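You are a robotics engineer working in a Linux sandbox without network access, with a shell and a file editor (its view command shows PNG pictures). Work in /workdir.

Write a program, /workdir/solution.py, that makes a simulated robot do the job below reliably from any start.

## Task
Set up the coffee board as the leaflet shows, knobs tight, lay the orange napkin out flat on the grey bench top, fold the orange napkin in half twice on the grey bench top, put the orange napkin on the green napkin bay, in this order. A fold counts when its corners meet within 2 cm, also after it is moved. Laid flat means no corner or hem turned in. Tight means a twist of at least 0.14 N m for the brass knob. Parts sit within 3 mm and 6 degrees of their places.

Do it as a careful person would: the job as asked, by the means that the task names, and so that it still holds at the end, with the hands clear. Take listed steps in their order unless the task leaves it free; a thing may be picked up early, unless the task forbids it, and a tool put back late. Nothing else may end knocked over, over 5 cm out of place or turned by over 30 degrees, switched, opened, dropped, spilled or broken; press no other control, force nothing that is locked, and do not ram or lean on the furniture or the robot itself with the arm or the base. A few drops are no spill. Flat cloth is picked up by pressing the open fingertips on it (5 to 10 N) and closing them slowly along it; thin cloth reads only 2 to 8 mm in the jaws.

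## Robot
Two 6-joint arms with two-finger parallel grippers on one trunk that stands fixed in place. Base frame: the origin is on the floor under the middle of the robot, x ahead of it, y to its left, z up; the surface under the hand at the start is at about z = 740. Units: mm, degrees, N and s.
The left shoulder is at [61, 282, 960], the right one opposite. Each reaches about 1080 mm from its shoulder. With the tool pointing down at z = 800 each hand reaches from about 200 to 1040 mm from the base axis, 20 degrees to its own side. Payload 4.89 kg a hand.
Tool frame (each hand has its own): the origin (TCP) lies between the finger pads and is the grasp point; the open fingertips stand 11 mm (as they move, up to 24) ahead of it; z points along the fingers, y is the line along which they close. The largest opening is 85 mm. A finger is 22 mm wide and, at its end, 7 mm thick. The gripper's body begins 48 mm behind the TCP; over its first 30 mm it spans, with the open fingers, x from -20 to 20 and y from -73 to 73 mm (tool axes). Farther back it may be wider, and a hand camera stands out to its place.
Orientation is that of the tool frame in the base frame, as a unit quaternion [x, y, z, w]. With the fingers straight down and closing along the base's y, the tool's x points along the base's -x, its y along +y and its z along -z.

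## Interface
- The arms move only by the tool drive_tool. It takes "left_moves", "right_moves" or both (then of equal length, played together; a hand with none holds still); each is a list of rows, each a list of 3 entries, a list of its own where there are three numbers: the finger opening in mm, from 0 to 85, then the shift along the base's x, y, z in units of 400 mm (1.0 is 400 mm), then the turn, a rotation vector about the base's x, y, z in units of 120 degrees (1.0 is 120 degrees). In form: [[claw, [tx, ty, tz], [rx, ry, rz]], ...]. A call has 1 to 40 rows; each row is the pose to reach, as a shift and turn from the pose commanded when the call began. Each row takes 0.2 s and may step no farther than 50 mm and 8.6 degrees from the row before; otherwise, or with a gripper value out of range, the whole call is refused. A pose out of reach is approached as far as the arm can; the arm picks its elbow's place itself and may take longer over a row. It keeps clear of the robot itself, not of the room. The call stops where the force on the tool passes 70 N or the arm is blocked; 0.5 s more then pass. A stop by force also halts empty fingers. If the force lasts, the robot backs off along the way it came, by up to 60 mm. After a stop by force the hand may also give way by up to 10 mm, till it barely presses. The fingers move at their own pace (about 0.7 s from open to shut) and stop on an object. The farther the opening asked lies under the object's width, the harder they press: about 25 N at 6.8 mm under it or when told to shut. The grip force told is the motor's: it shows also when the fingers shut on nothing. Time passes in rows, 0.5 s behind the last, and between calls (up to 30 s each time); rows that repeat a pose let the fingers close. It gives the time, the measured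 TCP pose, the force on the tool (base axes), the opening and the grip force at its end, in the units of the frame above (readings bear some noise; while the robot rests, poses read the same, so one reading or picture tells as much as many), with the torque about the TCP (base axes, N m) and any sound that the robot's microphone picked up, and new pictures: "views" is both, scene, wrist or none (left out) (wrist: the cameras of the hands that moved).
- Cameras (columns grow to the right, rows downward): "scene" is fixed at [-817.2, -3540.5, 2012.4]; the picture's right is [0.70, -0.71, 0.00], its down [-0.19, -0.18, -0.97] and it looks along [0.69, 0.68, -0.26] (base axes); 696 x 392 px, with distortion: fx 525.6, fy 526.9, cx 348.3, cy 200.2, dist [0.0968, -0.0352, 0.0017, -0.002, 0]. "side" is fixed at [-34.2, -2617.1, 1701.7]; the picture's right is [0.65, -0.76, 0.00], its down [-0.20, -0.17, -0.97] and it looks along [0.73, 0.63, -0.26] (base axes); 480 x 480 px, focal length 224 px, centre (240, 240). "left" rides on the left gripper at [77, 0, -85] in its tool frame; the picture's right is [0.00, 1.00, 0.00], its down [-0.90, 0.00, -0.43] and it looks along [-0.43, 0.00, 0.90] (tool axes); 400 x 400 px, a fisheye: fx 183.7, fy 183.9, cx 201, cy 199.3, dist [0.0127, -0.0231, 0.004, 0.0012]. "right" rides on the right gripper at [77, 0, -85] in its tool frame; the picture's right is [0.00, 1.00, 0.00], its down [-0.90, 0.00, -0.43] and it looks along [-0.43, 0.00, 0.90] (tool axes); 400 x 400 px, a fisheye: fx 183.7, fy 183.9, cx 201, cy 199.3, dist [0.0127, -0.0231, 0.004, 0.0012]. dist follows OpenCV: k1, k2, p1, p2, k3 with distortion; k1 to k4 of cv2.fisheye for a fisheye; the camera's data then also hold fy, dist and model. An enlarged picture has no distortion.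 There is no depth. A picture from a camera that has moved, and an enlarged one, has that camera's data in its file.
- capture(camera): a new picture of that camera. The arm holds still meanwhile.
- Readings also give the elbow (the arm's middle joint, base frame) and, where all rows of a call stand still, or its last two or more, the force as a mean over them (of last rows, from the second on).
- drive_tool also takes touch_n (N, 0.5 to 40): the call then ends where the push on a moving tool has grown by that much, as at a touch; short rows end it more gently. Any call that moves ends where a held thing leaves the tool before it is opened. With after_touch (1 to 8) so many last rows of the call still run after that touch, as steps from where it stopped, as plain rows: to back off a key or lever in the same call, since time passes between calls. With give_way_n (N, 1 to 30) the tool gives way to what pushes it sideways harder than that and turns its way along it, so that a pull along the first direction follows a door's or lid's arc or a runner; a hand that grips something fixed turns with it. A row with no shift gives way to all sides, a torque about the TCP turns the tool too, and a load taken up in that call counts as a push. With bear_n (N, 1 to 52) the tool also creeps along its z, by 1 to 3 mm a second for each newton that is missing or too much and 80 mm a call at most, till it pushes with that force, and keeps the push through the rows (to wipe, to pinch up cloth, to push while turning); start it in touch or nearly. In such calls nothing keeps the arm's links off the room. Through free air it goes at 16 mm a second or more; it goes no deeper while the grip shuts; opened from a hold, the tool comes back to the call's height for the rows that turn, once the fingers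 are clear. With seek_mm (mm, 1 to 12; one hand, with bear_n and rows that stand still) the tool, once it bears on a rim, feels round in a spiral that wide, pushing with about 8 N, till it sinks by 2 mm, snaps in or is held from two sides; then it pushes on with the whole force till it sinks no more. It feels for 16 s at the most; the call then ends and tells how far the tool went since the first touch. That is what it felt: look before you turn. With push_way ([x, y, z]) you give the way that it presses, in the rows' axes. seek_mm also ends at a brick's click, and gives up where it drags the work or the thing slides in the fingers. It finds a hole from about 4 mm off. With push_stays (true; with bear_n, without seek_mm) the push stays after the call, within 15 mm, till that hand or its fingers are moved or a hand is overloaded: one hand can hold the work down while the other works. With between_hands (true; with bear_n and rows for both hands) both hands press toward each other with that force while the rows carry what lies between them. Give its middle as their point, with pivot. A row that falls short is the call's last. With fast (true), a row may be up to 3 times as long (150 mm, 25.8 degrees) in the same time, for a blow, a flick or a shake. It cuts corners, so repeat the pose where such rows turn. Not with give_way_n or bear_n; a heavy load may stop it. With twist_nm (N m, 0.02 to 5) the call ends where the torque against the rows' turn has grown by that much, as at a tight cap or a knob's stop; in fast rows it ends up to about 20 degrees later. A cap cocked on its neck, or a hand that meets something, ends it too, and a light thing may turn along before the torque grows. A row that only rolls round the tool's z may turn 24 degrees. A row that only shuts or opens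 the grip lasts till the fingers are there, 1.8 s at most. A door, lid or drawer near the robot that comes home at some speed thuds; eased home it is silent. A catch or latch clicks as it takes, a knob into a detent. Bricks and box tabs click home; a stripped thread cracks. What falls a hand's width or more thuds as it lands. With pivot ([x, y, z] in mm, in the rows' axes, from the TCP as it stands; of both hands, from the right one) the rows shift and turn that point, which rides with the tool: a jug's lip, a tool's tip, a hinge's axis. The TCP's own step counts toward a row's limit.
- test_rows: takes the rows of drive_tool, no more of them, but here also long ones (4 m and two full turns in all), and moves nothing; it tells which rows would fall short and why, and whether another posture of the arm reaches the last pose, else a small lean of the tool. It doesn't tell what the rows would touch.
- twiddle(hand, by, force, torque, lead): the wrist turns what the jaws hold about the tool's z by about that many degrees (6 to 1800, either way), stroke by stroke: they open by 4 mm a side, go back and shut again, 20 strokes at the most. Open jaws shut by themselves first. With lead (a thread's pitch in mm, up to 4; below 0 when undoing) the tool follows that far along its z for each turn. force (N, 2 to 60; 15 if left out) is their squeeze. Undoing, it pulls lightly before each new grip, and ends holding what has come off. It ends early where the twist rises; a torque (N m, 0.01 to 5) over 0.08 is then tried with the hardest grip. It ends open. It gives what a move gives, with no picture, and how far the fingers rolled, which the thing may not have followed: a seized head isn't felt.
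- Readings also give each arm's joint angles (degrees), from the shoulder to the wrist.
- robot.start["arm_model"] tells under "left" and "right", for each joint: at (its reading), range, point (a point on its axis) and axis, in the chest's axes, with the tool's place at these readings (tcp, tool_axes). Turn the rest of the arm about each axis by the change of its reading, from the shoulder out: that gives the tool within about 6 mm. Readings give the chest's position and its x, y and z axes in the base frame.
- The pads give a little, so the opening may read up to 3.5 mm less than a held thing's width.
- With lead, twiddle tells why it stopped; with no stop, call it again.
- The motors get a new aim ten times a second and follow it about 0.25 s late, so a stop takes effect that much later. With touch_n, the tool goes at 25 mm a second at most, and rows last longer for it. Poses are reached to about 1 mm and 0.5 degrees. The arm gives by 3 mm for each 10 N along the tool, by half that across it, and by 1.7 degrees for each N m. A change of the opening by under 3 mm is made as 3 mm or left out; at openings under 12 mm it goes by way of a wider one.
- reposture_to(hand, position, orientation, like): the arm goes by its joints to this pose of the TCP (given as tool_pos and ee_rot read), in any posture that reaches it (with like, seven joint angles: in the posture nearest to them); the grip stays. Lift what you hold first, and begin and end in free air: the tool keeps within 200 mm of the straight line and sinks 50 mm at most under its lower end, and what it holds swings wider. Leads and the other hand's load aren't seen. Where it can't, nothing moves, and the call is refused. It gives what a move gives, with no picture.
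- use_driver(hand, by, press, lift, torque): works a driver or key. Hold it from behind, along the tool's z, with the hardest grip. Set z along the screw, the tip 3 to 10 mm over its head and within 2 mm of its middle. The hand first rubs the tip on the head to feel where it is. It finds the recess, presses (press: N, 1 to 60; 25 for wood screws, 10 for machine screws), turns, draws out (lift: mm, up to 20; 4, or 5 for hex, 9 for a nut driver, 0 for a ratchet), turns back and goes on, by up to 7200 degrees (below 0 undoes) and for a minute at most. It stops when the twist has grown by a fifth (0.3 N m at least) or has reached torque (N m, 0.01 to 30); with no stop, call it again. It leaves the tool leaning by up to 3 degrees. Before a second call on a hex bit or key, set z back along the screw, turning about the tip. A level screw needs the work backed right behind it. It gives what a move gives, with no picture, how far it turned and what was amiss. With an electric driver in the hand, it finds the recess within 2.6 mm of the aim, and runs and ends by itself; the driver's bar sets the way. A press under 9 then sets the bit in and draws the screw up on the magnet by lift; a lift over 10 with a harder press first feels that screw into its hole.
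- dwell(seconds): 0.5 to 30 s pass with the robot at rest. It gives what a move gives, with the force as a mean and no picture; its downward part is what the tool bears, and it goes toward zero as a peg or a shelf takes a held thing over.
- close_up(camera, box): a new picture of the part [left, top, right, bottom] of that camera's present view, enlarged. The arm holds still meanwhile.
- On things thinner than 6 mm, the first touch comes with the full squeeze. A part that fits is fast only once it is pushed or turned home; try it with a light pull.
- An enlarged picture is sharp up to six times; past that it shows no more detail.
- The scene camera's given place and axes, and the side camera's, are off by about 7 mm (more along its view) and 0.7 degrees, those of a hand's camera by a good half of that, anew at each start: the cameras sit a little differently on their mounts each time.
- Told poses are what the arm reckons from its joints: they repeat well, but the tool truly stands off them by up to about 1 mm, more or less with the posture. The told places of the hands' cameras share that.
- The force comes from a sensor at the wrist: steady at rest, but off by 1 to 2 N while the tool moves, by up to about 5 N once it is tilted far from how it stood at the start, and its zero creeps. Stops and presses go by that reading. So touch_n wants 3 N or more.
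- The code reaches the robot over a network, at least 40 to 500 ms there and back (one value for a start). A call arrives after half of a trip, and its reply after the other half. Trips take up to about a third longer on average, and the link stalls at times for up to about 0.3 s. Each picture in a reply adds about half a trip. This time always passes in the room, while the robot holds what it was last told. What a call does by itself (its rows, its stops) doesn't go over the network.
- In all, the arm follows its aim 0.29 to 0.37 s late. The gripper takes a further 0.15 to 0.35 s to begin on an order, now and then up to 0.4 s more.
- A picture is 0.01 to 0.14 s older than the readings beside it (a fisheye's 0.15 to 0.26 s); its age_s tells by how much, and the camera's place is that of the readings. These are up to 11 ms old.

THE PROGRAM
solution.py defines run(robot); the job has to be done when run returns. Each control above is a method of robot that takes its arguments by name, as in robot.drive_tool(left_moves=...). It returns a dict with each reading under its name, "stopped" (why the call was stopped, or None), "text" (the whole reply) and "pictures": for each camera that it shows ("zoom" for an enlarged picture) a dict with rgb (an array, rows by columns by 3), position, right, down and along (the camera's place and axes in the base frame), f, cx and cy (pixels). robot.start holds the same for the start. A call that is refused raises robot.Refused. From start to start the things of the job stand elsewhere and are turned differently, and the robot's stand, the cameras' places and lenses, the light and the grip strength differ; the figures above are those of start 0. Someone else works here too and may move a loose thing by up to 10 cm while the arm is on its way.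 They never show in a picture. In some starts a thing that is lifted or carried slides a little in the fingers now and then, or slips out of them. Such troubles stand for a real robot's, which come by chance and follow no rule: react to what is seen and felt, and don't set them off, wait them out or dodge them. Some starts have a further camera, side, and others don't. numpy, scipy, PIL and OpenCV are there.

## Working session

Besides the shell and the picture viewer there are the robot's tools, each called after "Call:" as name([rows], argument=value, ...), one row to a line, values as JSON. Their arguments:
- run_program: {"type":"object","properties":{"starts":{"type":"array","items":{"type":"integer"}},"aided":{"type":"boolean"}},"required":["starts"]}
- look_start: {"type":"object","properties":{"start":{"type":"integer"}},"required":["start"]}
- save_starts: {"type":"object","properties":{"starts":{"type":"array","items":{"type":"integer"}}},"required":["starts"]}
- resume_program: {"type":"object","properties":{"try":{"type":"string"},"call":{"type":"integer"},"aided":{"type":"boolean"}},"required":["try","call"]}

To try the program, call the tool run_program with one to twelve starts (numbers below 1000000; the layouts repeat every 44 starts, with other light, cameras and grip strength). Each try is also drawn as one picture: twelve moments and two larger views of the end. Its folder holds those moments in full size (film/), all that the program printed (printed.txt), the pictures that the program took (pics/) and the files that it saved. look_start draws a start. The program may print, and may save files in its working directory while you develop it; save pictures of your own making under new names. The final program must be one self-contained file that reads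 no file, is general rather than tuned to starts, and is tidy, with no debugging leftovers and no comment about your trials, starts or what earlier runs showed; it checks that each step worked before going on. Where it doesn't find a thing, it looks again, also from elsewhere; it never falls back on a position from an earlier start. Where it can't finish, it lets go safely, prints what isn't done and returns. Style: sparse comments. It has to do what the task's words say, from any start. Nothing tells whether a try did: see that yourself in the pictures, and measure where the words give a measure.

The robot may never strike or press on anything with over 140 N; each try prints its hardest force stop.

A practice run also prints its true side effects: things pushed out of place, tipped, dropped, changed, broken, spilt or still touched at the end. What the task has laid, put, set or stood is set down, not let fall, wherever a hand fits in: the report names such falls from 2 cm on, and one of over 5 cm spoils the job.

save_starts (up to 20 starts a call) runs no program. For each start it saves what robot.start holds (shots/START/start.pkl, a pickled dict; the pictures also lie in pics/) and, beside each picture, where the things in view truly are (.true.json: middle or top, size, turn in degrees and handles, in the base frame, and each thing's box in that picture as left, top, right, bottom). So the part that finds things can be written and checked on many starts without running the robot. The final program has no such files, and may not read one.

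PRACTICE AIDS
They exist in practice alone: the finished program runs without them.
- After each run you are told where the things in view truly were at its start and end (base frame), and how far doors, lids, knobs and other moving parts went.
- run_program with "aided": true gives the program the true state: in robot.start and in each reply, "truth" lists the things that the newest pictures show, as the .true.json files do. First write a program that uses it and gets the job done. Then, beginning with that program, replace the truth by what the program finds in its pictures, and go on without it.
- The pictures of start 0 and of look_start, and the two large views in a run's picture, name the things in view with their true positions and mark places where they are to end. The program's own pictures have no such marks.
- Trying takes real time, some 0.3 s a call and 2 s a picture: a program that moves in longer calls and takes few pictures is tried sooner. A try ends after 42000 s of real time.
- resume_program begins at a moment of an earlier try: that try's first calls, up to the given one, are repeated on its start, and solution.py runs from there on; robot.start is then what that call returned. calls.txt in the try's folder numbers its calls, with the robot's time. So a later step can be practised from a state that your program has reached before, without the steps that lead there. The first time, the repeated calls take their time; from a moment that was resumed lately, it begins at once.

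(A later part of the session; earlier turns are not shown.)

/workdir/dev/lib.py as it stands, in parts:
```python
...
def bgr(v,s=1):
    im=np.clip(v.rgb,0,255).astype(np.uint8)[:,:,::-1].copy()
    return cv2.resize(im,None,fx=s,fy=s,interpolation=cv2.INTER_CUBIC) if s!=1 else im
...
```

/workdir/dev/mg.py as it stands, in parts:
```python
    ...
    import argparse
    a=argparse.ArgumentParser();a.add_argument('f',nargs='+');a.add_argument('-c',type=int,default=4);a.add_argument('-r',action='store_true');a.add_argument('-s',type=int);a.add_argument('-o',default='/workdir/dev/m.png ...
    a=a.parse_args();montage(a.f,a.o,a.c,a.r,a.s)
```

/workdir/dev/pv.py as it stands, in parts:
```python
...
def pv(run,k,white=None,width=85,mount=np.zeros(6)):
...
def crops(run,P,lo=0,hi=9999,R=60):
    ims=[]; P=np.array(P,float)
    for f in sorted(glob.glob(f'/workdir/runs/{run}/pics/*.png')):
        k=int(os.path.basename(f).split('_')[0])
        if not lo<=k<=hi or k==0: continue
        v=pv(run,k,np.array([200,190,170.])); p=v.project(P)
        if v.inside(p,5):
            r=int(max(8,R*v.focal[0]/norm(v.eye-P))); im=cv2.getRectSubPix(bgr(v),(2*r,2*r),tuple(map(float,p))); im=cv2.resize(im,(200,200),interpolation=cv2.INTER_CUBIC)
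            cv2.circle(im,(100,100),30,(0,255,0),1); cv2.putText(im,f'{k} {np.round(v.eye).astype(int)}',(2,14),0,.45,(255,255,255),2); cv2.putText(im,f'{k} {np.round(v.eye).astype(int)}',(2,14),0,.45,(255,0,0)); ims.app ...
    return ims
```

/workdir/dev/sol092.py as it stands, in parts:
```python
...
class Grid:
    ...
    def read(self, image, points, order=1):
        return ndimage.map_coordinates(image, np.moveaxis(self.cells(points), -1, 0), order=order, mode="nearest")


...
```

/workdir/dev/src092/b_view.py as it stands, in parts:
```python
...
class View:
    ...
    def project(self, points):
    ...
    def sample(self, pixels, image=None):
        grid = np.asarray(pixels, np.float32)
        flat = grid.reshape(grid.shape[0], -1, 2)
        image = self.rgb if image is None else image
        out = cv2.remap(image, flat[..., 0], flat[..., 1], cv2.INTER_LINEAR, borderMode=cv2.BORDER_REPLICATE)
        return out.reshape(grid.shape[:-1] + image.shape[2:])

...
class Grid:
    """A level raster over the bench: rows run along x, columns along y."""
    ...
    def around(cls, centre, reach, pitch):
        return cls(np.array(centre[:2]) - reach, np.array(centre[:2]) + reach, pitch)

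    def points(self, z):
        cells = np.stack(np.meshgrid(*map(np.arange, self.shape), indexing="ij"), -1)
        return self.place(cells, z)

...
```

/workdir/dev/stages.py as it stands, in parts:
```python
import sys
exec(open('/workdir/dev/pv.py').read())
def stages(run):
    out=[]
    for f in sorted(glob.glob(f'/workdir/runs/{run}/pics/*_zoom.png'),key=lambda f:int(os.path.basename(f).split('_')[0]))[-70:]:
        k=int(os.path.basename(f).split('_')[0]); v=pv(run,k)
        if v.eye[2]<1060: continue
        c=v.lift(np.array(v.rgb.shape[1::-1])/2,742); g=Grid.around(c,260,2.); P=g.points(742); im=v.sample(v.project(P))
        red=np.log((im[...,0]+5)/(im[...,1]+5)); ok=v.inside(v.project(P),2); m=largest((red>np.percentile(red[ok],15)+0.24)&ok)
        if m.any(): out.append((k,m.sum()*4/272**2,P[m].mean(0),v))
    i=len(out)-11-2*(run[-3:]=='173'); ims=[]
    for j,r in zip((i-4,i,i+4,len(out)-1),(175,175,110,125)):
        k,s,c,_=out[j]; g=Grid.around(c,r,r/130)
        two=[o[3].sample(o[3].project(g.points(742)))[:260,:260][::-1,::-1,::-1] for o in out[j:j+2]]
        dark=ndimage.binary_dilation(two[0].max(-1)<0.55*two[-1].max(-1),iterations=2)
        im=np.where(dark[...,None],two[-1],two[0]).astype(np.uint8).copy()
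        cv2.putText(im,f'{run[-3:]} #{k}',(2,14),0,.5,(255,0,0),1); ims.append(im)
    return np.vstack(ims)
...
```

Call:
run_program(starts=[175,176,177,178,179,180,181,182,183,184,185,186])

```text
start 175: the program ran to its end; ended at 2110 s after 910 calls; force stops 0; side effects: none; picture: runs/093_start175/film.png
truly, at the start (base frame, mm): coffee board middle [707.0, 360.0, 753.0], turned -85.0 degrees; stand bridge middle [779.0, 61.0, 745.0], turned -95.0 degrees; coffee dripper middle [524.0, 262.0, 771.0], turned -91.0 degrees; stand post middle [823.0, -126.0, 811.0], turned -59.0 degrees; stand post middle [851.0, -174.0, 811.0], turned -59.0 degrees; mesh filter middle [494.0, 374.0, 762.0], turned 41.0 degrees; enamel mug middle [504.0, 483.0, 770.0], turned -103.0 degrees; sugar pot middle [463.0, 659.0, 760.0], turned 1.0 degrees; milk pot middle [508.0, 134.0, 767.0], turned -17.0 degrees; small water glass middle [592.0, 99.0, 771.0], turned -123.0 degrees; sugar pot lid middle [587.0, 647.0, 752.0], turned 114.0 degrees; brass knob middle [679.0, -276.0, 748.0], turned -49.0 degrees; brass knob middle [647.0, -128.0, 748.0], turned 57.0 degrees; orange napkin middle [594.0, -70.0, 757.0], its own corners [[657.0, 36.0, 748.0], [684.0, -36.0, 742.0], [508.0, -145.0, 741.0], [535.0, -25.0, 754.0]], 31% lying open; grey bench top top [780.0, 150.0, 740.0], turned -90.0 degrees; green napkin bay top [698.0, 458.0, 748.0], turned -85.0 degrees
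truly, at the end (base frame, mm): coffee board middle [706.0, 359.0, 753.0], turned -85.0 degrees; stand bridge middle [762.0, 270.0, 863.0], turned 95.0 degrees; coffee dripper middle [762.0, 270.0, 887.0], turned -41.0 degrees; stand post middle [757.0, 328.0, 813.0], turned 3.0 degrees; stand post middle [767.0, 213.0, 813.0], turned -88.0 degrees; mesh filter middle [761.0, 271.0, 898.0], turned -44.0 degrees; enamel mug middle [751.0, 270.0, 778.0], turned -85.0 degrees; sugar pot middle [651.0, 323.0, 768.0], turned -39.0 degrees; milk pot middle [656.0, 258.0, 775.0], turned 48.0 degrees; small water glass middle [661.0, 196.0, 779.0], turned -12.0 degrees; sugar pot lid middle [651.0, 323.0, 793.0], turned 44.0 degrees; brass knob middle [757.0, 328.0, 876.0], turned -49.0 degrees; brass knob middle [767.0, 213.0, 876.0], turned 87.0 degrees; orange napkin middle [705.0, 457.0, 753.0], its own corners [[646.0, 522.0, 749.0], [647.0, 523.0, 749.0], [641.0, 520.0, 749.0], [640.0, 515.0, 757.0]], 26% lying open; grey bench top top [780.0, 150.0, 740.0], turned -90.0 degrees; green napkin bay top [698.0, 457.0, 748.0], turned -85.0 degrees

start 176: the program ran to its end; ended at 3623 s after 1575 calls; force stops 0; side effects: none; picture: runs/093_start176/film.png
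truly, at the start (base frame, mm): coffee board middle [759.0, 265.0, 753.0], turned -93.0 degrees; stand bridge middle [826.0, -71.0, 745.0], turned -97.0 degrees; coffee dripper middle [536.0, 181.0, 771.0], turned 98.0 degrees; stand post middle [753.0, -211.0, 811.0], turned -98.0 degrees; stand post middle [745.0, -266.0, 811.0], turned -98.0 degrees; mesh filter middle [588.0, 301.0, 762.0], turned -90.0 degrees; enamel mug middle [655.0, 616.0, 770.0], turned 142.0 degrees; sugar pot middle [586.0, 405.0, 760.0], turned -62.0 degrees; milk pot middle [557.0, 95.0, 767.0], turned 105.0 degrees; small water glass middle [548.0, 22.0, 771.0], turned 79.0 degrees; sugar pot lid middle [559.0, 484.0, 752.0], turned -28.0 degrees; brass knob middle [649.0, -250.0, 748.0], turned -103.0 degrees; brass knob middle [765.0, -371.0, 748.0], turned -37.0 degrees; orange napkin middle [670.0, -99.0, 757.0], its own corners [[773.0, -19.0, 746.0], [762.0, -67.0, 742.0], [583.0, -179.0, 741.0], [547.0, -65.0, 741.0]], 35% lying open; grey bench top top [830.0, 50.0, 740.0], turned -90.0 degrees; green napkin bay top [764.0, 363.0, 748.0], turned -93.0 degrees
truly, at the end (base frame, mm): coffee board middle [759.0, 265.0, 753.0], turned -93.0 degrees; stand bridge middle [802.0, 170.0, 863.0], turned -92.0 degrees; coffee dripper middle [803.0, 170.0, 887.0], turned 158.0 degrees; stand post middle [805.0, 227.0, 813.0], turned 175.0 degrees; stand post middle [799.0, 113.0, 813.0], turned 85.0 degrees; mesh filter middle [803.0, 170.0, 898.0], turned -63.0 degrees; enamel mug middle [792.0, 170.0, 778.0], turned -96.0 degrees; sugar pot middle [700.0, 237.0, 768.0], turned -63.0 degrees; milk pot middle [697.0, 172.0, 775.0], turned 72.0 degrees; small water glass middle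 [693.0, 110.0, 779.0], turned 136.0 degrees; sugar pot lid middle [700.0, 237.0, 793.0], turned -106.0 degrees; brass knob middle [799.0, 113.0, 876.0], turned -57.0 degrees; brass knob middle [805.0, 227.0, 876.0], turned -85.0 degrees; orange napkin middle [760.0, 363.0, 752.0], its own corners [[709.0, 429.0, 750.0], [720.0, 401.0, 749.0], [703.0, 427.0, 751.0], [704.0, 431.0, 749.0]], 26% lying open; grey bench top top [830.0, 50.0, 740.0], turned -90.0 degrees; green napkin bay top [765.0, 363.0, 748.0], turned -93.0 degrees

start 177: the program ran to its end; ended at 1520 s after 597 calls; force stops 0; side effects: none; picture: runs/093_start177/film.png
truly, at the start (base frame, mm): coffee board middle [694.0, 332.0, 753.0], turned -86.0 degrees; stand bridge middle [686.0, -287.0, 745.0], turned 19.0 degrees; coffee dripper middle [508.0, 246.0, 771.0], turned -100.0 degrees; stand post middle [770.0, -87.0, 811.0], turned -104.0 degrees; stand post middle [757.0, -142.0, 811.0], turned -104.0 degrees; mesh filter middle [500.0, 352.0, 762.0], turned -102.0 degrees; enamel mug middle [515.0, 486.0, 770.0], turned -109.0 degrees; sugar pot middle [495.0, 624.0, 760.0], turned 174.0 degrees; milk pot middle [525.0, 134.0, 767.0], turned 3.0 degrees; small water glass middle [756.0, 55.0, 771.0], turned 32.0 degrees; sugar pot lid middle [685.0, 620.0, 752.0], turned 83.0 degrees; brass knob middle [822.0, -199.0, 748.0], turned 177.0 degrees; brass knob middle [948.0, 24.0, 748.0], turned -148.0 degrees; orange napkin middle [600.0, -52.0, 753.0], its own corners [[681.0, 57.0, 741.0], [687.0, -26.0, 741.0], [493.0, -103.0, 761.0], [592.0, -58.0, 750.0]], 31% lying open; grey bench top top [780.0, 150.0, 740.0], turned -90.0 degrees; green napkin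 bay top [687.0, 430.0, 748.0], turned -86.0 degrees
truly, at the end (base frame, mm): coffee board middle [694.0, 331.0, 753.0], turned -86.0 degrees; stand bridge middle [748.0, 242.0, 863.0], turned -85.0 degrees; coffee dripper middle [748.0, 242.0, 887.0], turned -36.0 degrees; stand post middle [744.0, 299.0, 813.0], turned -178.0 degrees; stand post middle [752.0, 185.0, 813.0], turned -89.0 degrees; mesh filter middle [748.0, 242.0, 898.0], turned -23.0 degrees; enamel mug middle [738.0, 242.0, 778.0], turned -87.0 degrees; sugar pot middle [638.0, 296.0, 768.0], turned 133.0 degrees; milk pot middle [642.0, 231.0, 775.0], turned 96.0 degrees; small water glass middle [647.0, 169.0, 779.0], turned 81.0 degrees; sugar pot lid middle [638.0, 296.0, 793.0], turned 12.0 degrees; brass knob middle [752.0, 185.0, 876.0], turned 140.0 degrees; brass knob middle [744.0, 299.0, 876.0], turned 127.0 degrees; orange napkin middle [692.0, 426.0, 751.0], its own corners [[627.0, 485.0, 751.0], [633.0, 493.0, 749.0], [632.0, 493.0, 749.0], [630.0, 493.0, 750.0]], 26% lying open; grey bench top top [780.0, 150.0, 740.0], turned -90.0 degrees; green napkin bay top [688.0, 429.0, 748.0], turned -86.0 degrees

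start 178: the program ran to its end; ended at 1647 s after 608 calls; force stops 0; side effects: none; picture: runs/093_start178/film.png
truly, at the start (base frame, mm): coffee board middle [751.0, 244.0, 753.0], turned -91.0 degrees; stand bridge middle [781.0, -54.0, 745.0], turned -85.0 degrees; coffee dripper middle [538.0, 166.0, 771.0], turned -2.0 degrees; stand post middle [896.0, -115.0, 811.0], turned -72.0 degrees; stand post middle [913.0, -168.0, 811.0], turned -72.0 degrees; mesh filter middle [556.0, 301.0, 762.0], turned -71.0 degrees; enamel mug middle [505.0, 440.0, 770.0], turned -179.0 degrees; sugar pot middle [627.0, 604.0, 760.0], turned -12.0 degrees; milk pot middle [550.0, 41.0, 767.0], turned -128.0 degrees; small water glass middle [682.0, 2.0, 771.0], turned -163.0 degrees; sugar pot lid middle [684.0, 507.0, 752.0], turned -91.0 degrees; brass knob middle [770.0, -278.0, 748.0], turned 0.0 degrees; brass knob middle [903.0, -239.0, 748.0], turned 147.0 degrees; orange napkin middle [630.0, -192.0, 752.0], its own corners [[714.0, -84.0, 741.0], [718.0, -156.0, 741.0], [535.0, -264.0, 741.0], [540.0, -187.0, 777.0]], 35% lying open; grey bench top top [830.0, 50.0, 740.0], turned -90.0 degrees; green napkin bay top [752.0, 342.0, 748.0], turned -91.0 degrees
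truly, at the end (base frame, mm): coffee board middle [750.0, 243.0, 753.0], turned -91.0 degrees; stand bridge middle [796.0, 150.0, 863.0], turned 89.0 degrees; coffee dripper middle [796.0, 150.0, 887.0], turned -3.0 degrees; stand post middle [797.0, 207.0, 813.0], turned -3.0 degrees; stand post middle [795.0, 92.0, 813.0], turned -94.0 degrees; mesh filter middle [796.0, 151.0, 898.0], turned -13.0 degrees; enamel mug middle [785.0, 150.0, 778.0], turned -91.0 degrees; sugar pot middle [692.0, 213.0, 768.0], turned -42.0 degrees; milk pot middle [690.0, 148.0, 775.0], turned -85.0 degrees; small water glass middle [688.0, 86.0, 779.0], turned -104.0 degrees; sugar pot lid middle [692.0, 213.0, 793.0], turned -167.0 degrees; brass knob middle [795.0, 92.0, 876.0], turned 35.0 degrees; brass knob middle [797.0, 208.0, 876.0], turned 27.0 degrees; orange napkin middle [757.0, 337.0, 753.0], its own corners [[707.0, 410.0, 749.0], [703.0, 410.0, 749.0], [700.0, 410.0, 750.0], [711.0, 407.0, 753.0]], 25% lying open; grey bench top top [830.0, 50.0, 740.0], turned -90.0 degrees; green napkin bay top [752.0, 341.0, 748.0], turned -91.0 degrees

start 179: the program ran to its end; ended at 2321 s after 990 calls; force stops 0; side effects: none; picture: runs/093_start179/film.png
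truly, at the start (base frame, mm): coffee board middle [706.0, 348.0, 753.0], turned -92.0 degrees; stand bridge middle [756.0, 41.0, 745.0], turned -104.0 degrees; coffee dripper middle [520.0, 282.0, 771.0], turned 93.0 degrees; stand post middle [680.0, -117.0, 811.0], turned -75.0 degrees; stand post middle [694.0, -171.0, 811.0], turned -75.0 degrees; mesh filter middle [508.0, 379.0, 762.0], turned -94.0 degrees; enamel mug middle [493.0, 477.0, 770.0], turned -103.0 degrees; sugar pot middle [660.0, 608.0, 760.0], turned -85.0 degrees; milk pot middle [517.0, 180.0, 767.0], turned -136.0 degrees; small water glass middle [473.0, -4.0, 771.0], turned -165.0 degrees; sugar pot lid middle [559.0, 703.0, 752.0], turned -52.0 degrees; brass knob middle [771.0, -146.0, 748.0], turned -51.0 degrees; brass knob middle [866.0, -326.0, 748.0], turned 168.0 degrees; orange napkin middle [613.0, -6.0, 757.0], its own corners [[687.0, 113.0, 742.0], [696.0, 36.0, 741.0], [516.0, -89.0, 741.0], [591.0, 20.0, 774.0]], 30% lying open; grey bench top top [780.0, 150.0, 740.0], turned -90.0 degrees; green napkin bay top [709.0, 446.0, 748.0], turned -92.0 degrees
truly, at the end (base frame, mm): coffee board middle [705.0, 347.0, 753.0], turned -92.0 degrees; stand bridge middle [750.0, 253.0, 863.0], turned -92.0 degrees; coffee dripper middle [750.0, 254.0, 887.0], turned 151.0 degrees; stand post middle [752.0, 310.0, 813.0], turned -4.0 degrees; stand post middle [748.0, 196.0, 813.0], turned -95.0 degrees; mesh filter middle [750.0, 254.0, 898.0], turned -37.0 degrees; enamel mug middle [740.0, 254.0, 778.0], turned -92.0 degrees; sugar pot middle [646.0, 318.0, 768.0], turned 152.0 degrees; milk pot middle [643.0, 254.0, 775.0], turned -93.0 degrees; small water glass middle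 [641.0, 191.0, 779.0], turned -107.0 degrees; sugar pot lid middle [646.0, 318.0, 793.0], turned -130.0 degrees; brass knob middle [748.0, 196.0, 876.0], turned -34.0 degrees; brass knob middle [752.0, 310.0, 876.0], turned -167.0 degrees; orange napkin middle [710.0, 447.0, 752.0], its own corners [[654.0, 513.0, 757.0], [653.0, 513.0, 749.0], [656.0, 511.0, 761.0], [652.0, 513.0, 757.0]], 26% lying open; grey bench top top [780.0, 150.0, 740.0], turned -90.0 degrees; green napkin bay top [709.0, 445.0, 748.0], turned -92.0 degrees

start 180: the program ran to its end; ended at 1608 s after 645 calls; force stops 0; side effects: none; picture: runs/093_start180/film.png
truly, at the start (base frame, mm): coffee board middle [783.0, 249.0, 753.0], turned -91.0 degrees; stand bridge middle [996.0, -164.0, 745.0], turned -122.0 degrees; coffee dripper middle [587.0, 173.0, 771.0], turned -68.0 degrees; stand post middle [851.0, -134.0, 811.0], turned -101.0 degrees; stand post middle [840.0, -189.0, 811.0], turned -101.0 degrees; mesh filter middle [602.0, 284.0, 762.0], turned -82.0 degrees; enamel mug middle [586.0, 404.0, 770.0], turned -83.0 degrees; sugar pot middle [675.0, 514.0, 760.0], turned -28.0 degrees; milk pot middle [632.0, 5.0, 767.0], turned 163.0 degrees; small water glass middle [773.0, -2.0, 771.0], turned -2.0 degrees; sugar pot lid middle [594.0, 523.0, 752.0], turned 93.0 degrees; brass knob middle [895.0, -344.0, 748.0], turned -97.0 degrees; brass knob middle [787.0, -297.0, 748.0], turned -77.0 degrees; orange napkin middle [665.0, -188.0, 756.0], its own corners [[741.0, -88.0, 741.0], [744.0, -143.0, 743.0], [599.0, -270.0, 741.0], [623.0, -195.0, 741.0]], 32% lying open; grey bench top top [880.0, 50.0, 740.0], turned -90.0 degrees; green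 napkin bay top [784.0, 347.0, 748.0], turned -91.0 degrees
truly, at the end (base frame, mm): coffee board middle [783.0, 249.0, 753.0], turned -91.0 degrees; stand bridge middle [830.0, 156.0, 863.0], turned -90.0 degrees; coffee dripper middle [830.0, 156.0, 887.0], turned -114.0 degrees; stand post middle [831.0, 213.0, 813.0], turned -92.0 degrees; stand post middle [829.0, 98.0, 813.0], turned -93.0 degrees; mesh filter middle [830.0, 155.0, 898.0], turned -97.0 degrees; enamel mug middle [819.0, 156.0, 778.0], turned -92.0 degrees; sugar pot middle [724.0, 218.0, 768.0], turned -44.0 degrees; milk pot middle [723.0, 154.0, 775.0], turned -138.0 degrees; small water glass middle [723.0, 92.0, 779.0], turned 27.0 degrees; sugar pot lid middle [724.0, 218.0, 793.0], turned 19.0 degrees; brass knob middle [829.0, 98.0, 876.0], turned -118.0 degrees; brass knob middle [831.0, 213.0, 876.0], turned -136.0 degrees; orange napkin middle [784.0, 342.0, 751.0], its own corners [[731.0, 414.0, 756.0], [728.0, 410.0, 755.0], [724.0, 405.0, 749.0], [724.0, 408.0, 751.0]], 27% lying open; grey bench top top [880.0, 50.0, 740.0], turned -90.0 degrees; green napkin bay top [784.0, 347.0, 748.0], turned -91.0 degrees

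start 181: the program ran to its end; ended at 1690 s after 599 calls; force stops 0; side effects: none; picture: runs/093_start181/film.png
truly, at the start (base frame, mm): coffee board middle [752.0, 283.0, 753.0], turned -91.0 degrees; stand bridge middle [804.0, -7.0, 745.0], turned -81.0 degrees; coffee dripper middle [577.0, 182.0, 771.0], turned 33.0 degrees; stand post middle [787.0, -183.0, 811.0], turned -124.0 degrees; stand post middle [756.0, -230.0, 811.0], turned -124.0 degrees; mesh filter middle [574.0, 314.0, 762.0], turned -91.0 degrees; enamel mug middle [663.0, 652.0, 770.0], turned 26.0 degrees; sugar pot middle [598.0, 462.0, 760.0], turned -52.0 degrees; milk pot middle [542.0, 87.0, 767.0], turned -68.0 degrees; small water glass middle [515.0, -66.0, 771.0], turned 98.0 degrees; sugar pot lid middle [783.0, 536.0, 752.0], turned -90.0 degrees; brass knob middle [867.0, -286.0, 748.0], turned -103.0 degrees; brass knob middle [887.0, -158.0, 748.0], turned 85.0 degrees; orange napkin middle [662.0, -117.0, 757.0], its own corners [[757.0, -32.0, 741.0], [750.0, -96.0, 743.0], [578.0, -176.0, 741.0], [554.0, -73.0, 741.0]], 35% lying open; grey bench top top [830.0, 100.0, 740.0], turned -90.0 degrees; green napkin bay top [754.0, 381.0, 748.0], turned -91.0 degrees
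truly, at the end (base frame, mm): coffee board middle [751.0, 282.0, 753.0], turned -92.0 degrees; stand bridge middle [797.0, 188.0, 863.0], turned -92.0 degrees; coffee dripper middle [797.0, 188.0, 887.0], turned -14.0 degrees; stand post middle [798.0, 245.0, 813.0], turned -94.0 degrees; stand post middle [794.0, 130.0, 813.0], turned -94.0 degrees; mesh filter middle [797.0, 188.0, 898.0], turned -123.0 degrees; enamel mug middle [785.0, 188.0, 778.0], turned -93.0 degrees; sugar pot middle [692.0, 252.0, 768.0], turned -99.0 degrees; milk pot middle [690.0, 188.0, 775.0], turned -24.0 degrees; small water glass middle [687.0, 125.0, 779.0], turned -174.0 degrees; sugar pot lid middle [692.0, 252.0, 793.0], turned -167.0 degrees; brass knob middle [794.0, 130.0, 876.0], turned -121.0 degrees; brass knob middle [798.0, 245.0, 876.0], turned 51.0 degrees; orange napkin middle [747.0, 385.0, 752.0], its own corners [[690.0, 448.0, 752.0], [692.0, 453.0, 752.0], [686.0, 450.0, 749.0], [685.0, 448.0, 749.0]], 26% lying open; grey bench top top [830.0, 100.0, 740.0], turned -90.0 degrees; green napkin bay top [754.0, 380.0, 748.0], turned -92.0 degrees

start 182: the program ran to its end; ended at 1447 s after 582 calls; force stops 0; side effects: none; picture: runs/093_start182/film.png
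truly, at the start (base frame, mm): coffee board middle [744.0, 375.0, 753.0], turned -93.0 degrees; stand bridge middle [812.0, 67.0, 745.0], turned -104.0 degrees; coffee dripper middle [537.0, 273.0, 771.0], turned -93.0 degrees; stand post middle [832.0, -74.0, 811.0], turned -117.0 degrees; stand post middle [806.0, -124.0, 811.0], turned -117.0 degrees; mesh filter middle [572.0, 386.0, 762.0], turned -73.0 degrees; enamel mug middle [539.0, 499.0, 770.0], turned 86.0 degrees; sugar pot middle [665.0, 677.0, 760.0], turned 108.0 degrees; milk pot middle [569.0, 64.0, 767.0], turned -31.0 degrees; small water glass middle [556.0, 174.0, 771.0], turned 164.0 degrees; sugar pot lid middle [570.0, 613.0, 752.0], turned -174.0 degrees; brass knob middle [1004.0, -120.0, 748.0], turned 151.0 degrees; brass knob middle [891.0, -324.0, 748.0], turned 66.0 degrees; orange napkin middle [603.0, -75.0, 756.0], its own corners [[703.0, 22.0, 750.0], [687.0, -51.0, 741.0], [490.0, -122.0, 741.0], [569.0, -93.0, 749.0]], 27% lying open; grey bench top top [830.0, 150.0, 740.0], turned -90.0 degrees; green napkin bay top [749.0, 473.0, 748.0], turned -93.0 degrees
truly, at the end (base frame, mm): coffee board middle [744.0, 375.0, 753.0], turned -93.0 degrees; stand bridge middle [788.0, 280.0, 863.0], turned -93.0 degrees; coffee dripper middle [788.0, 281.0, 887.0], turned -156.0 degrees; stand post middle [790.0, 338.0, 813.0], turned -95.0 degrees; stand post middle [785.0, 223.0, 813.0], turned -95.0 degrees; mesh filter middle [788.0, 281.0, 898.0], turned -138.0 degrees; enamel mug middle [777.0, 282.0, 778.0], turned -94.0 degrees; sugar pot middle [684.0, 347.0, 768.0], turned 60.0 degrees; milk pot middle [682.0, 282.0, 775.0], turned 57.0 degrees; small water glass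 middle [678.0, 220.0, 779.0], turned -138.0 degrees; sugar pot lid middle [684.0, 347.0, 793.0], turned 109.0 degrees; brass knob middle [790.0, 338.0, 876.0], turned -125.0 degrees; brass knob middle [785.0, 223.0, 876.0], turned 38.0 degrees; orange napkin middle [748.0, 469.0, 751.0], its own corners [[691.0, 539.0, 751.0], [691.0, 536.0, 752.0], [688.0, 533.0, 749.0], [686.0, 533.0, 749.0]], 27% lying open; grey bench top top [830.0, 150.0, 740.0], turned -90.0 degrees; green napkin bay top [749.0, 473.0, 748.0], turned -93.0 degrees

start 183: the program ran to its end; ended at 1233 s after 497 calls; force stops 0; side effects: none; picture: runs/093_start183/film.png
truly, at the start (base frame, mm): coffee board middle [715.0, 449.0, 753.0], turned -91.0 degrees; stand bridge middle [758.0, 123.0, 745.0], turned 104.0 degrees; coffee dripper middle [477.0, 368.0, 771.0], turned 162.0 degrees; stand post middle [814.0, -12.0, 811.0], turned -88.0 degrees; stand post middle [816.0, -68.0, 811.0], turned -88.0 degrees; mesh filter middle [525.0, 483.0, 762.0], turned -9.0 degrees; enamel mug middle [530.0, 600.0, 770.0], turned -117.0 degrees; sugar pot middle [651.0, 734.0, 760.0], turned -152.0 degrees; milk pot middle [561.0, 196.0, 767.0], turned 151.0 degrees; small water glass middle [551.0, 268.0, 771.0], turned 158.0 degrees; sugar pot lid middle [500.0, 731.0, 752.0], turned 154.0 degrees; brass knob middle [820.0, -280.0, 748.0], turned -71.0 degrees; brass knob middle [757.0, -45.0, 748.0], turned -76.0 degrees; orange napkin middle [590.0, 62.0, 754.0], its own corners [[681.0, 166.0, 743.0], [679.0, 96.0, 741.0], [477.0, 5.0, 750.0], [578.0, 81.0, 783.0]], 31% lying open; grey bench top top [780.0, 250.0, 740.0], turned -90.0 degrees; green napkin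 bay top [718.0, 547.0, 748.0], turned -91.0 degrees
truly, at the end (base frame, mm): coffee board middle [715.0, 450.0, 753.0], turned -91.0 degrees; stand bridge middle [760.0, 356.0, 863.0], turned -92.0 degrees; coffee dripper middle [477.0, 368.0, 771.0], turned 162.0 degrees; stand post middle [763.0, 414.0, 813.0], turned -3.0 degrees; stand post middle [760.0, 298.0, 813.0], turned -2.0 degrees; enamel mug middle [751.0, 356.0, 778.0], turned -91.0 degrees; sugar pot middle [651.0, 734.0, 760.0], turned -152.0 degrees; milk pot middle [561.0, 196.0, 767.0], turned 151.0 degrees; small water glass middle [551.0, 268.0, 771.0], turned 158.0 degrees; brass knob middle [763.0, 414.0, 876.0], turned -54.0 degrees; brass knob middle [732.0, -103.0, 751.0], turned -178.0 degrees; orange napkin middle [590.0, 62.0, 754.0], its own corners [[681.0, 166.0, 743.0], [679.0, 96.0, 741.0], [477.0, 5.0, 750.0], [578.0, 81.0, 783.0]], 31% lying open; grey bench top top [780.0, 250.0, 740.0], turned -90.0 degrees; green napkin bay top [718.0, 548.0, 748.0], turned -91.0 degrees
Not done: setting up the coffee board, laying the napkin flat, folding it twice and putting it on its bay (the knob could not be put in its place).

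start 184: the program ran to its end; ended at 1387 s after 574 calls; force stops 0; side effects: none; picture: runs/093_start184/film.png
truly, at the start (base frame, mm): coffee board middle [703.0, 230.0, 753.0], turned -87.0 degrees; stand bridge middle [756.0, -122.0, 745.0], turned -94.0 degrees; coffee dripper middle [538.0, 151.0, 771.0], turned -180.0 degrees; stand post middle [890.0, -180.0, 811.0], turned -63.0 degrees; stand post middle [915.0, -230.0, 811.0], turned -63.0 degrees; mesh filter middle [454.0, 305.0, 762.0], turned 121.0 degrees; enamel mug middle [508.0, 436.0, 770.0], turned -13.0 degrees; sugar pot middle [491.0, 536.0, 760.0], turned -105.0 degrees; milk pot middle [552.0, 292.0, 767.0], turned 85.0 degrees; small water glass middle [536.0, -12.0, 771.0], turned 103.0 degrees; sugar pot lid middle [617.0, 488.0, 752.0], turned -82.0 degrees; brass knob middle [670.0, -219.0, 748.0], turned 24.0 degrees; brass knob middle [824.0, -288.0, 748.0], turned 6.0 degrees; orange napkin middle [580.0, -154.0, 756.0], its own corners [[656.0, -38.0, 742.0], [657.0, -133.0, 741.0], [478.0, -232.0, 759.0], [560.0, -151.0, 758.0]], 29% lying open; grey bench top top [780.0, 50.0, 740.0], turned -90.0 degrees; green napkin bay top [699.0, 328.0, 748.0], turned -87.0 degrees
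truly, at the end (base frame, mm): coffee board middle [703.0, 230.0, 753.0], turned -87.0 degrees; stand bridge middle [756.0, 140.0, 863.0], turned 93.0 degrees; coffee dripper middle [755.0, 140.0, 887.0], turned -178.0 degrees; stand post middle [753.0, 197.0, 813.0], turned 1.0 degrees; stand post middle [758.0, 83.0, 813.0], turned -89.0 degrees; mesh filter middle [755.0, 141.0, 898.0], turned 124.0 degrees; enamel mug middle [746.0, 140.0, 778.0], turned -88.0 degrees; sugar pot middle [646.0, 196.0, 768.0], turned -147.0 degrees; milk pot middle [650.0, 132.0, 775.0], turned 131.0 degrees; small water glass middle [652.0, 70.0, 779.0], turned -150.0 degrees; sugar pot lid middle [646.0, 196.0, 793.0], turned -155.0 degrees; brass knob middle [758.0, 83.0, 876.0], turned 49.0 degrees; brass knob middle [753.0, 197.0, 876.0], turned 29.0 degrees; orange napkin middle [699.0, 322.0, 751.0], its own corners [[638.0, 390.0, 749.0], [642.0, 391.0, 749.0], [640.0, 392.0, 750.0], [641.0, 389.0, 754.0]], 26% lying open; grey bench top top [780.0, 50.0, 740.0], turned -90.0 degrees; green napkin bay top [699.0, 328.0, 748.0], turned -87.0 degrees

start 185: the program ran to its end; ended at 1471 s after 562 calls; force stops 0; side effects: none; picture: runs/093_start185/film.png
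truly, at the start (base frame, mm): coffee board middle [761.0, 381.0, 753.0], turned -93.0 degrees; stand bridge middle [817.0, 42.0, 745.0], turned -50.0 degrees; coffee dripper middle [569.0, 243.0, 771.0], turned -86.0 degrees; stand post middle [793.0, -101.0, 811.0], turned -99.0 degrees; stand post middle [785.0, -156.0, 811.0], turned -99.0 degrees; mesh filter middle [561.0, 399.0, 762.0], turned 110.0 degrees; enamel mug middle [649.0, 650.0, 770.0], turned -83.0 degrees; sugar pot middle [523.0, 502.0, 760.0], turned 10.0 degrees; milk pot middle [583.0, 87.0, 767.0], turned -117.0 degrees; small water glass middle [699.0, 121.0, 771.0], turned 93.0 degrees; sugar pot lid middle [602.0, 528.0, 752.0], turned 165.0 degrees; brass knob middle [950.0, -21.0, 748.0], turned -76.0 degrees; brass knob middle [878.0, -173.0, 748.0], turned 176.0 degrees; orange napkin middle [600.0, -72.0, 756.0], its own corners [[712.0, 2.0, 748.0], [683.0, -68.0, 741.0], [486.0, -125.0, 741.0], [489.0, -23.0, 742.0]], 31% lying open; grey bench top top [830.0, 150.0, 740.0], turned -90.0 degrees; green napkin bay top [766.0, 479.0, 748.0], turned -93.0 degrees
truly, at the end (base frame, mm): coffee board middle [760.0, 382.0, 753.0], turned -93.0 degrees; stand bridge middle [803.0, 288.0, 863.0], turned 88.0 degrees; coffee dripper middle [804.0, 287.0, 887.0], turned -89.0 degrees; stand post middle [806.0, 345.0, 813.0], turned 175.0 degrees; stand post middle [801.0, 229.0, 813.0], turned -95.0 degrees; mesh filter middle [804.0, 287.0, 898.0], turned 166.0 degrees; enamel mug middle [792.0, 288.0, 778.0], turned -93.0 degrees; sugar pot middle [701.0, 354.0, 768.0], turned -52.0 degrees; milk pot middle [698.0, 288.0, 775.0], turned -31.0 degrees; small water glass middle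 [695.0, 227.0, 779.0], turned -149.0 degrees; sugar pot lid middle [701.0, 354.0, 793.0], turned 88.0 degrees; brass knob middle [806.0, 345.0, 876.0], turned -141.0 degrees; brass knob middle [801.0, 229.0, 876.0], turned 172.0 degrees; orange napkin middle [762.0, 481.0, 751.0], its own corners [[704.0, 547.0, 754.0], [703.0, 545.0, 755.0], [698.0, 545.0, 749.0], [699.0, 543.0, 750.0]], 26% lying open; grey bench top top [830.0, 150.0, 740.0], turned -90.0 degrees; green napkin bay top [765.0, 480.0, 748.0], turned -93.0 degrees

start 186: the program ran to its end; ended at 1879 s after 720 calls; force stops 0; side effects: none; picture: runs/093_start186/film.png
truly, at the start (base frame, mm): coffee board middle [754.0, 394.0, 753.0], turned -92.0 degrees; stand bridge middle [782.0, 101.0, 745.0], turned -86.0 degrees; coffee dripper middle [586.0, 330.0, 771.0], turned -5.0 degrees; stand post middle [926.0, -51.0, 811.0], turned -63.0 degrees; stand post middle [951.0, -101.0, 811.0], turned -63.0 degrees; mesh filter middle [535.0, 428.0, 762.0], turned -7.0 degrees; enamel mug middle [574.0, 525.0, 770.0], turned -90.0 degrees; sugar pot middle [613.0, 639.0, 760.0], turned -99.0 degrees; milk pot middle [625.0, 136.0, 767.0], turned 81.0 degrees; small water glass middle [597.0, 238.0, 771.0], turned -3.0 degrees; sugar pot lid middle [509.0, 624.0, 752.0], turned -162.0 degrees; brass knob middle [727.0, -193.0, 748.0], turned 119.0 degrees; brass knob middle [729.0, -290.0, 748.0], turned -62.0 degrees; orange napkin middle [602.0, -31.0, 753.0], its own corners [[674.0, 78.0, 741.0], [687.0, 9.0, 741.0], [512.0, -97.0, 741.0], [474.0, -17.0, 741.0]], 37% lying open; grey bench top top [830.0, 200.0, 740.0], turned -90.0 degrees; green napkin bay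 top [757.0, 492.0, 748.0], turned -92.0 degrees
truly, at the end (base frame, mm): coffee board middle [754.0, 393.0, 753.0], turned -92.0 degrees; stand bridge middle [799.0, 298.0, 863.0], turned -92.0 degrees; coffee dripper middle [799.0, 299.0, 887.0], turned 53.0 degrees; stand post middle [801.0, 356.0, 813.0], turned -4.0 degrees; stand post middle [797.0, 241.0, 813.0], turned -94.0 degrees; mesh filter middle [798.0, 299.0, 898.0], turned -24.0 degrees; enamel mug middle [788.0, 299.0, 778.0], turned -91.0 degrees; sugar pot middle [695.0, 363.0, 768.0], turned -131.0 degrees; milk pot middle [693.0, 298.0, 775.0], turned -160.0 degrees; small water glass middle [691.0, 237.0, 779.0], turned 55.0 degrees; sugar pot lid middle [695.0, 363.0, 793.0], turned 121.0 degrees; brass knob middle [797.0, 241.0, 876.0], turned 76.0 degrees; brass knob middle [801.0, 356.0, 876.0], turned -39.0 degrees; orange napkin middle [752.0, 494.0, 751.0], its own corners [[688.0, 557.0, 756.0], [692.0, 551.0, 760.0], [684.0, 553.0, 749.0], [685.0, 555.0, 749.0]], 26% lying open; grey bench top top [830.0, 200.0, 740.0], turned -90.0 degrees; green napkin bay top [757.0, 490.0, 748.0], turned -92.0 degrees
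```

```bash
cd /workdir && cmp solution.py dev/sol092.py
for i in $(seq 175 186); do echo $i $(cat runs/093_start$i/printed.txt); done; grep -n twiddle runs/093_start183/calls.txt | cut -d: -f2| tr '\n' ';'; python3 - <<'E'
exec(open('/workdir/dev/pv.py').read())
run='093_start183'
names=sorted((int(os.path.basename(f).split('_')[0]),f) for f in glob.glob(f'/workdir/runs/{run}/pics/*.png'))
ims=[]
for k,f in names:
    if k<190: continue
    v=pv(run,k,np.array([200,190,170.])); im=cv2.resize(cv2.imread(f),(150,150),interpolation=cv2.INTER_AREA)
    cv2.putText(im,f'{k} '+' '.join(str(int(x)) for x in v.eye),(1,10),0,.38,(255,0,0)); ims.append(im)
print(len(ims)); ims+=[ims[0]*0]*(-len(ims)%12)
cv2.imwrite('/workdir/dev/m.png',np.vstack([np.hstack(ims[i:i+12]) for i in range(0,len(ims),12)]))
E
```

```text
175
176
177
178
179
180
181
182
183 Not done: setting up the coffee board, laying the napkin flat, folding it twice and putting it on its bay (the knob could not be put in its place).
184
185
186
258 509.5 s twiddle;259 571.5 s twiddle;260 605.9 s twiddle;101
```

View /workdir/dev/m.png

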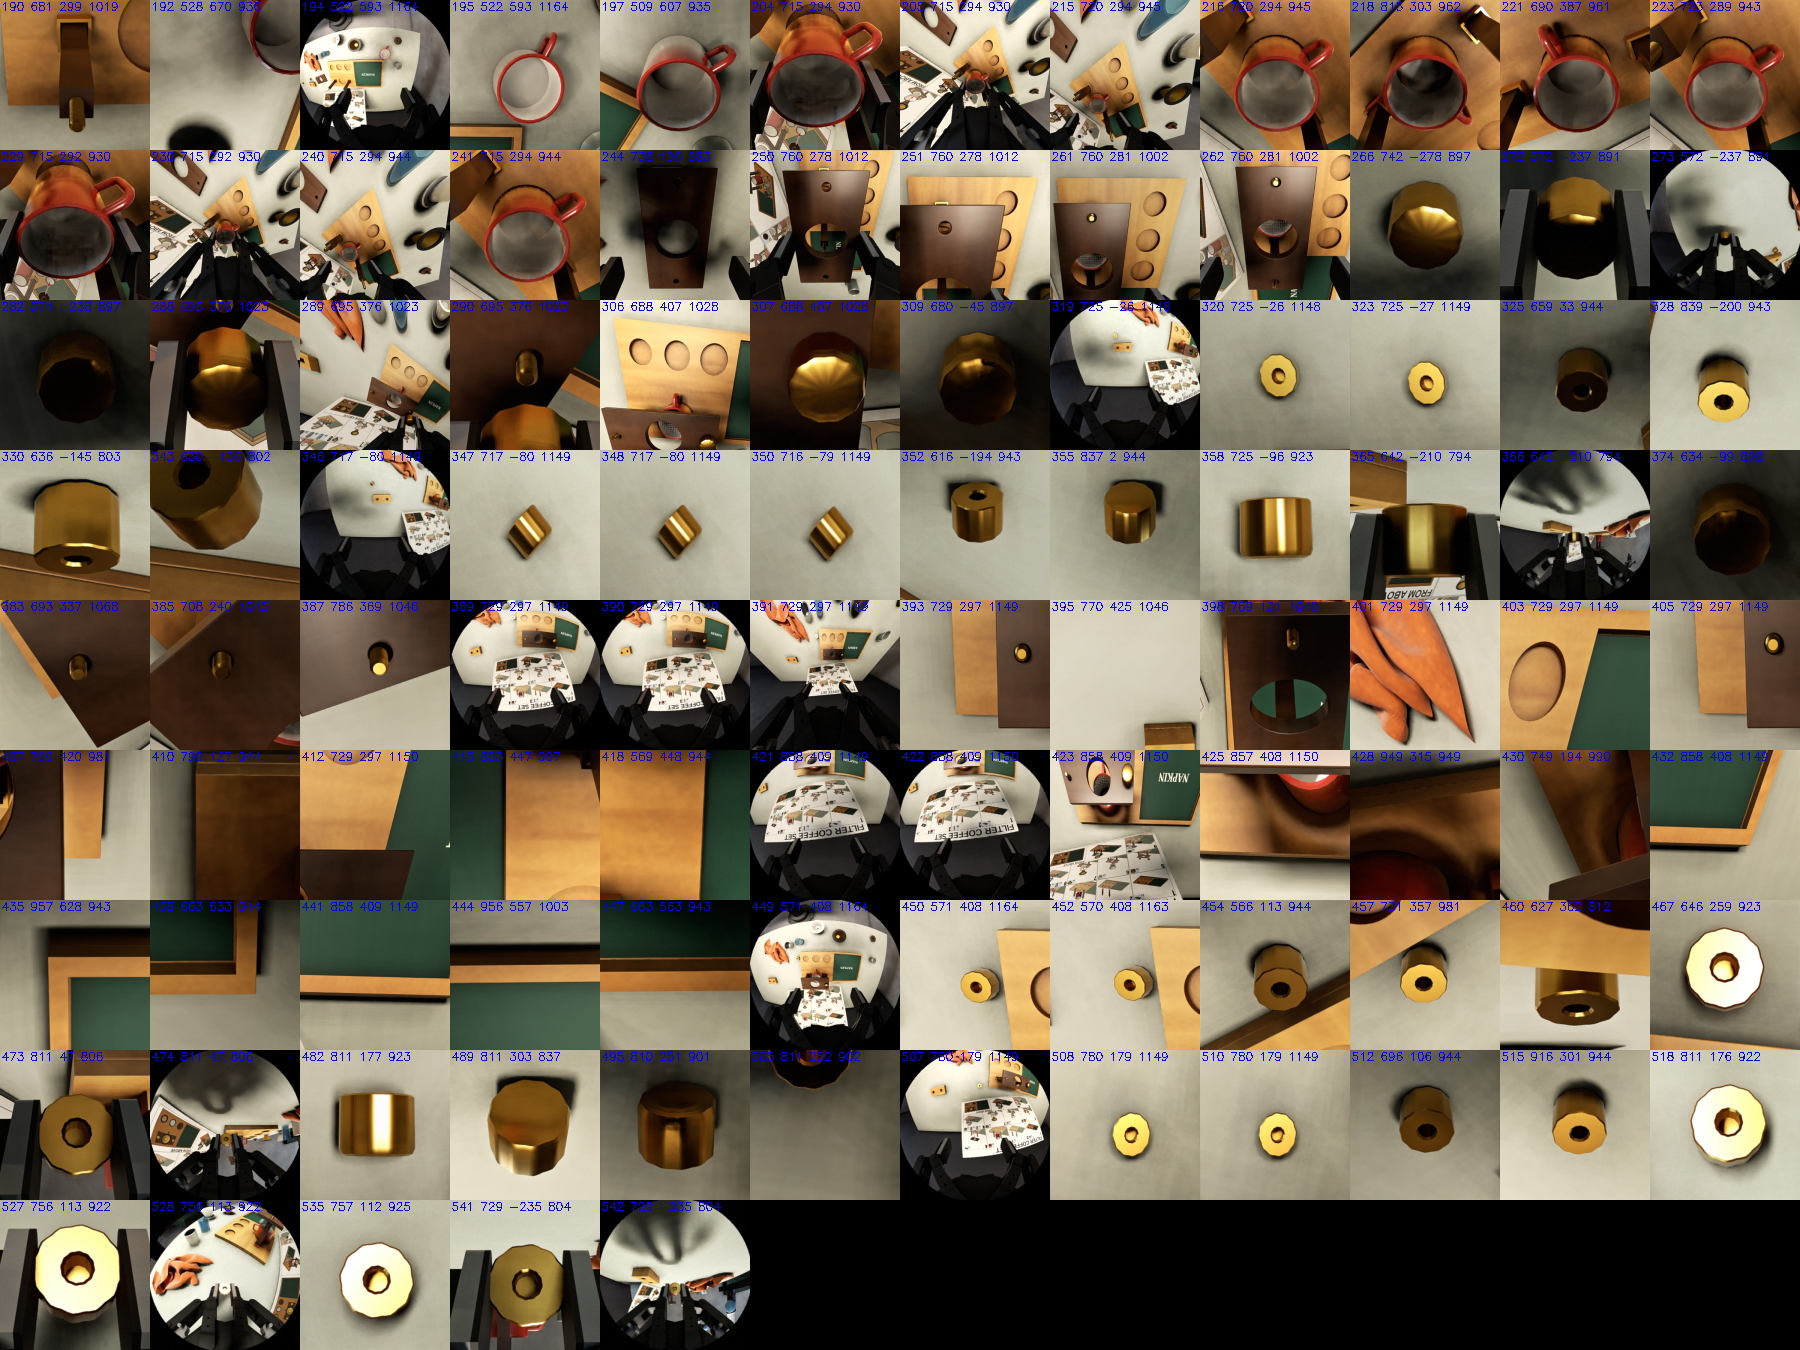

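```bash
cd /workdir && cat > dev/seq.py <<'E'
import sys
exec(open('/workdir/dev/pv.py').read())
run=sys.argv[1]; n=int(sys.argv[2]); ims=[]
names=sorted(int(os.path.basename(f).split('_')[0]) for f in glob.glob(f'/workdir/runs/{run}/pics/*_zoom.png'))
for k in [n for n in names if n>400 and n-1 not in names]:
    v=pv(run,k)
    if v.eye[2]>1100 and k+1 in names:
        w=pv(run,k+1); g=Grid.around((v.eye+w.eye)/2+[60,0,0],195,2.6); im=v.sample(v.project(g.points(742)))[:150,:150][::-1,::-1,::-1].astype(np.uint8).copy()
    else: im=cv2.resize(bgr(v),(150,150),interpolation=cv2.INTER_AREA)
    cv2.putText(im,f'#{k}',(2,14),0,.5,(255,0,0),1); ims.append(im)
print(len(ims)); ims=ims[-n:]; ims+=[ims[0]*0]*(-len(ims)%12)
cv2.imwrite('/workdir/dev/m2.png',np.vstack([np.hstack(ims[i:i+12]) for i in range(0,len(ims),12)]))
E
python3 dev/seq.py 093_start176 132
```

```text
148
```

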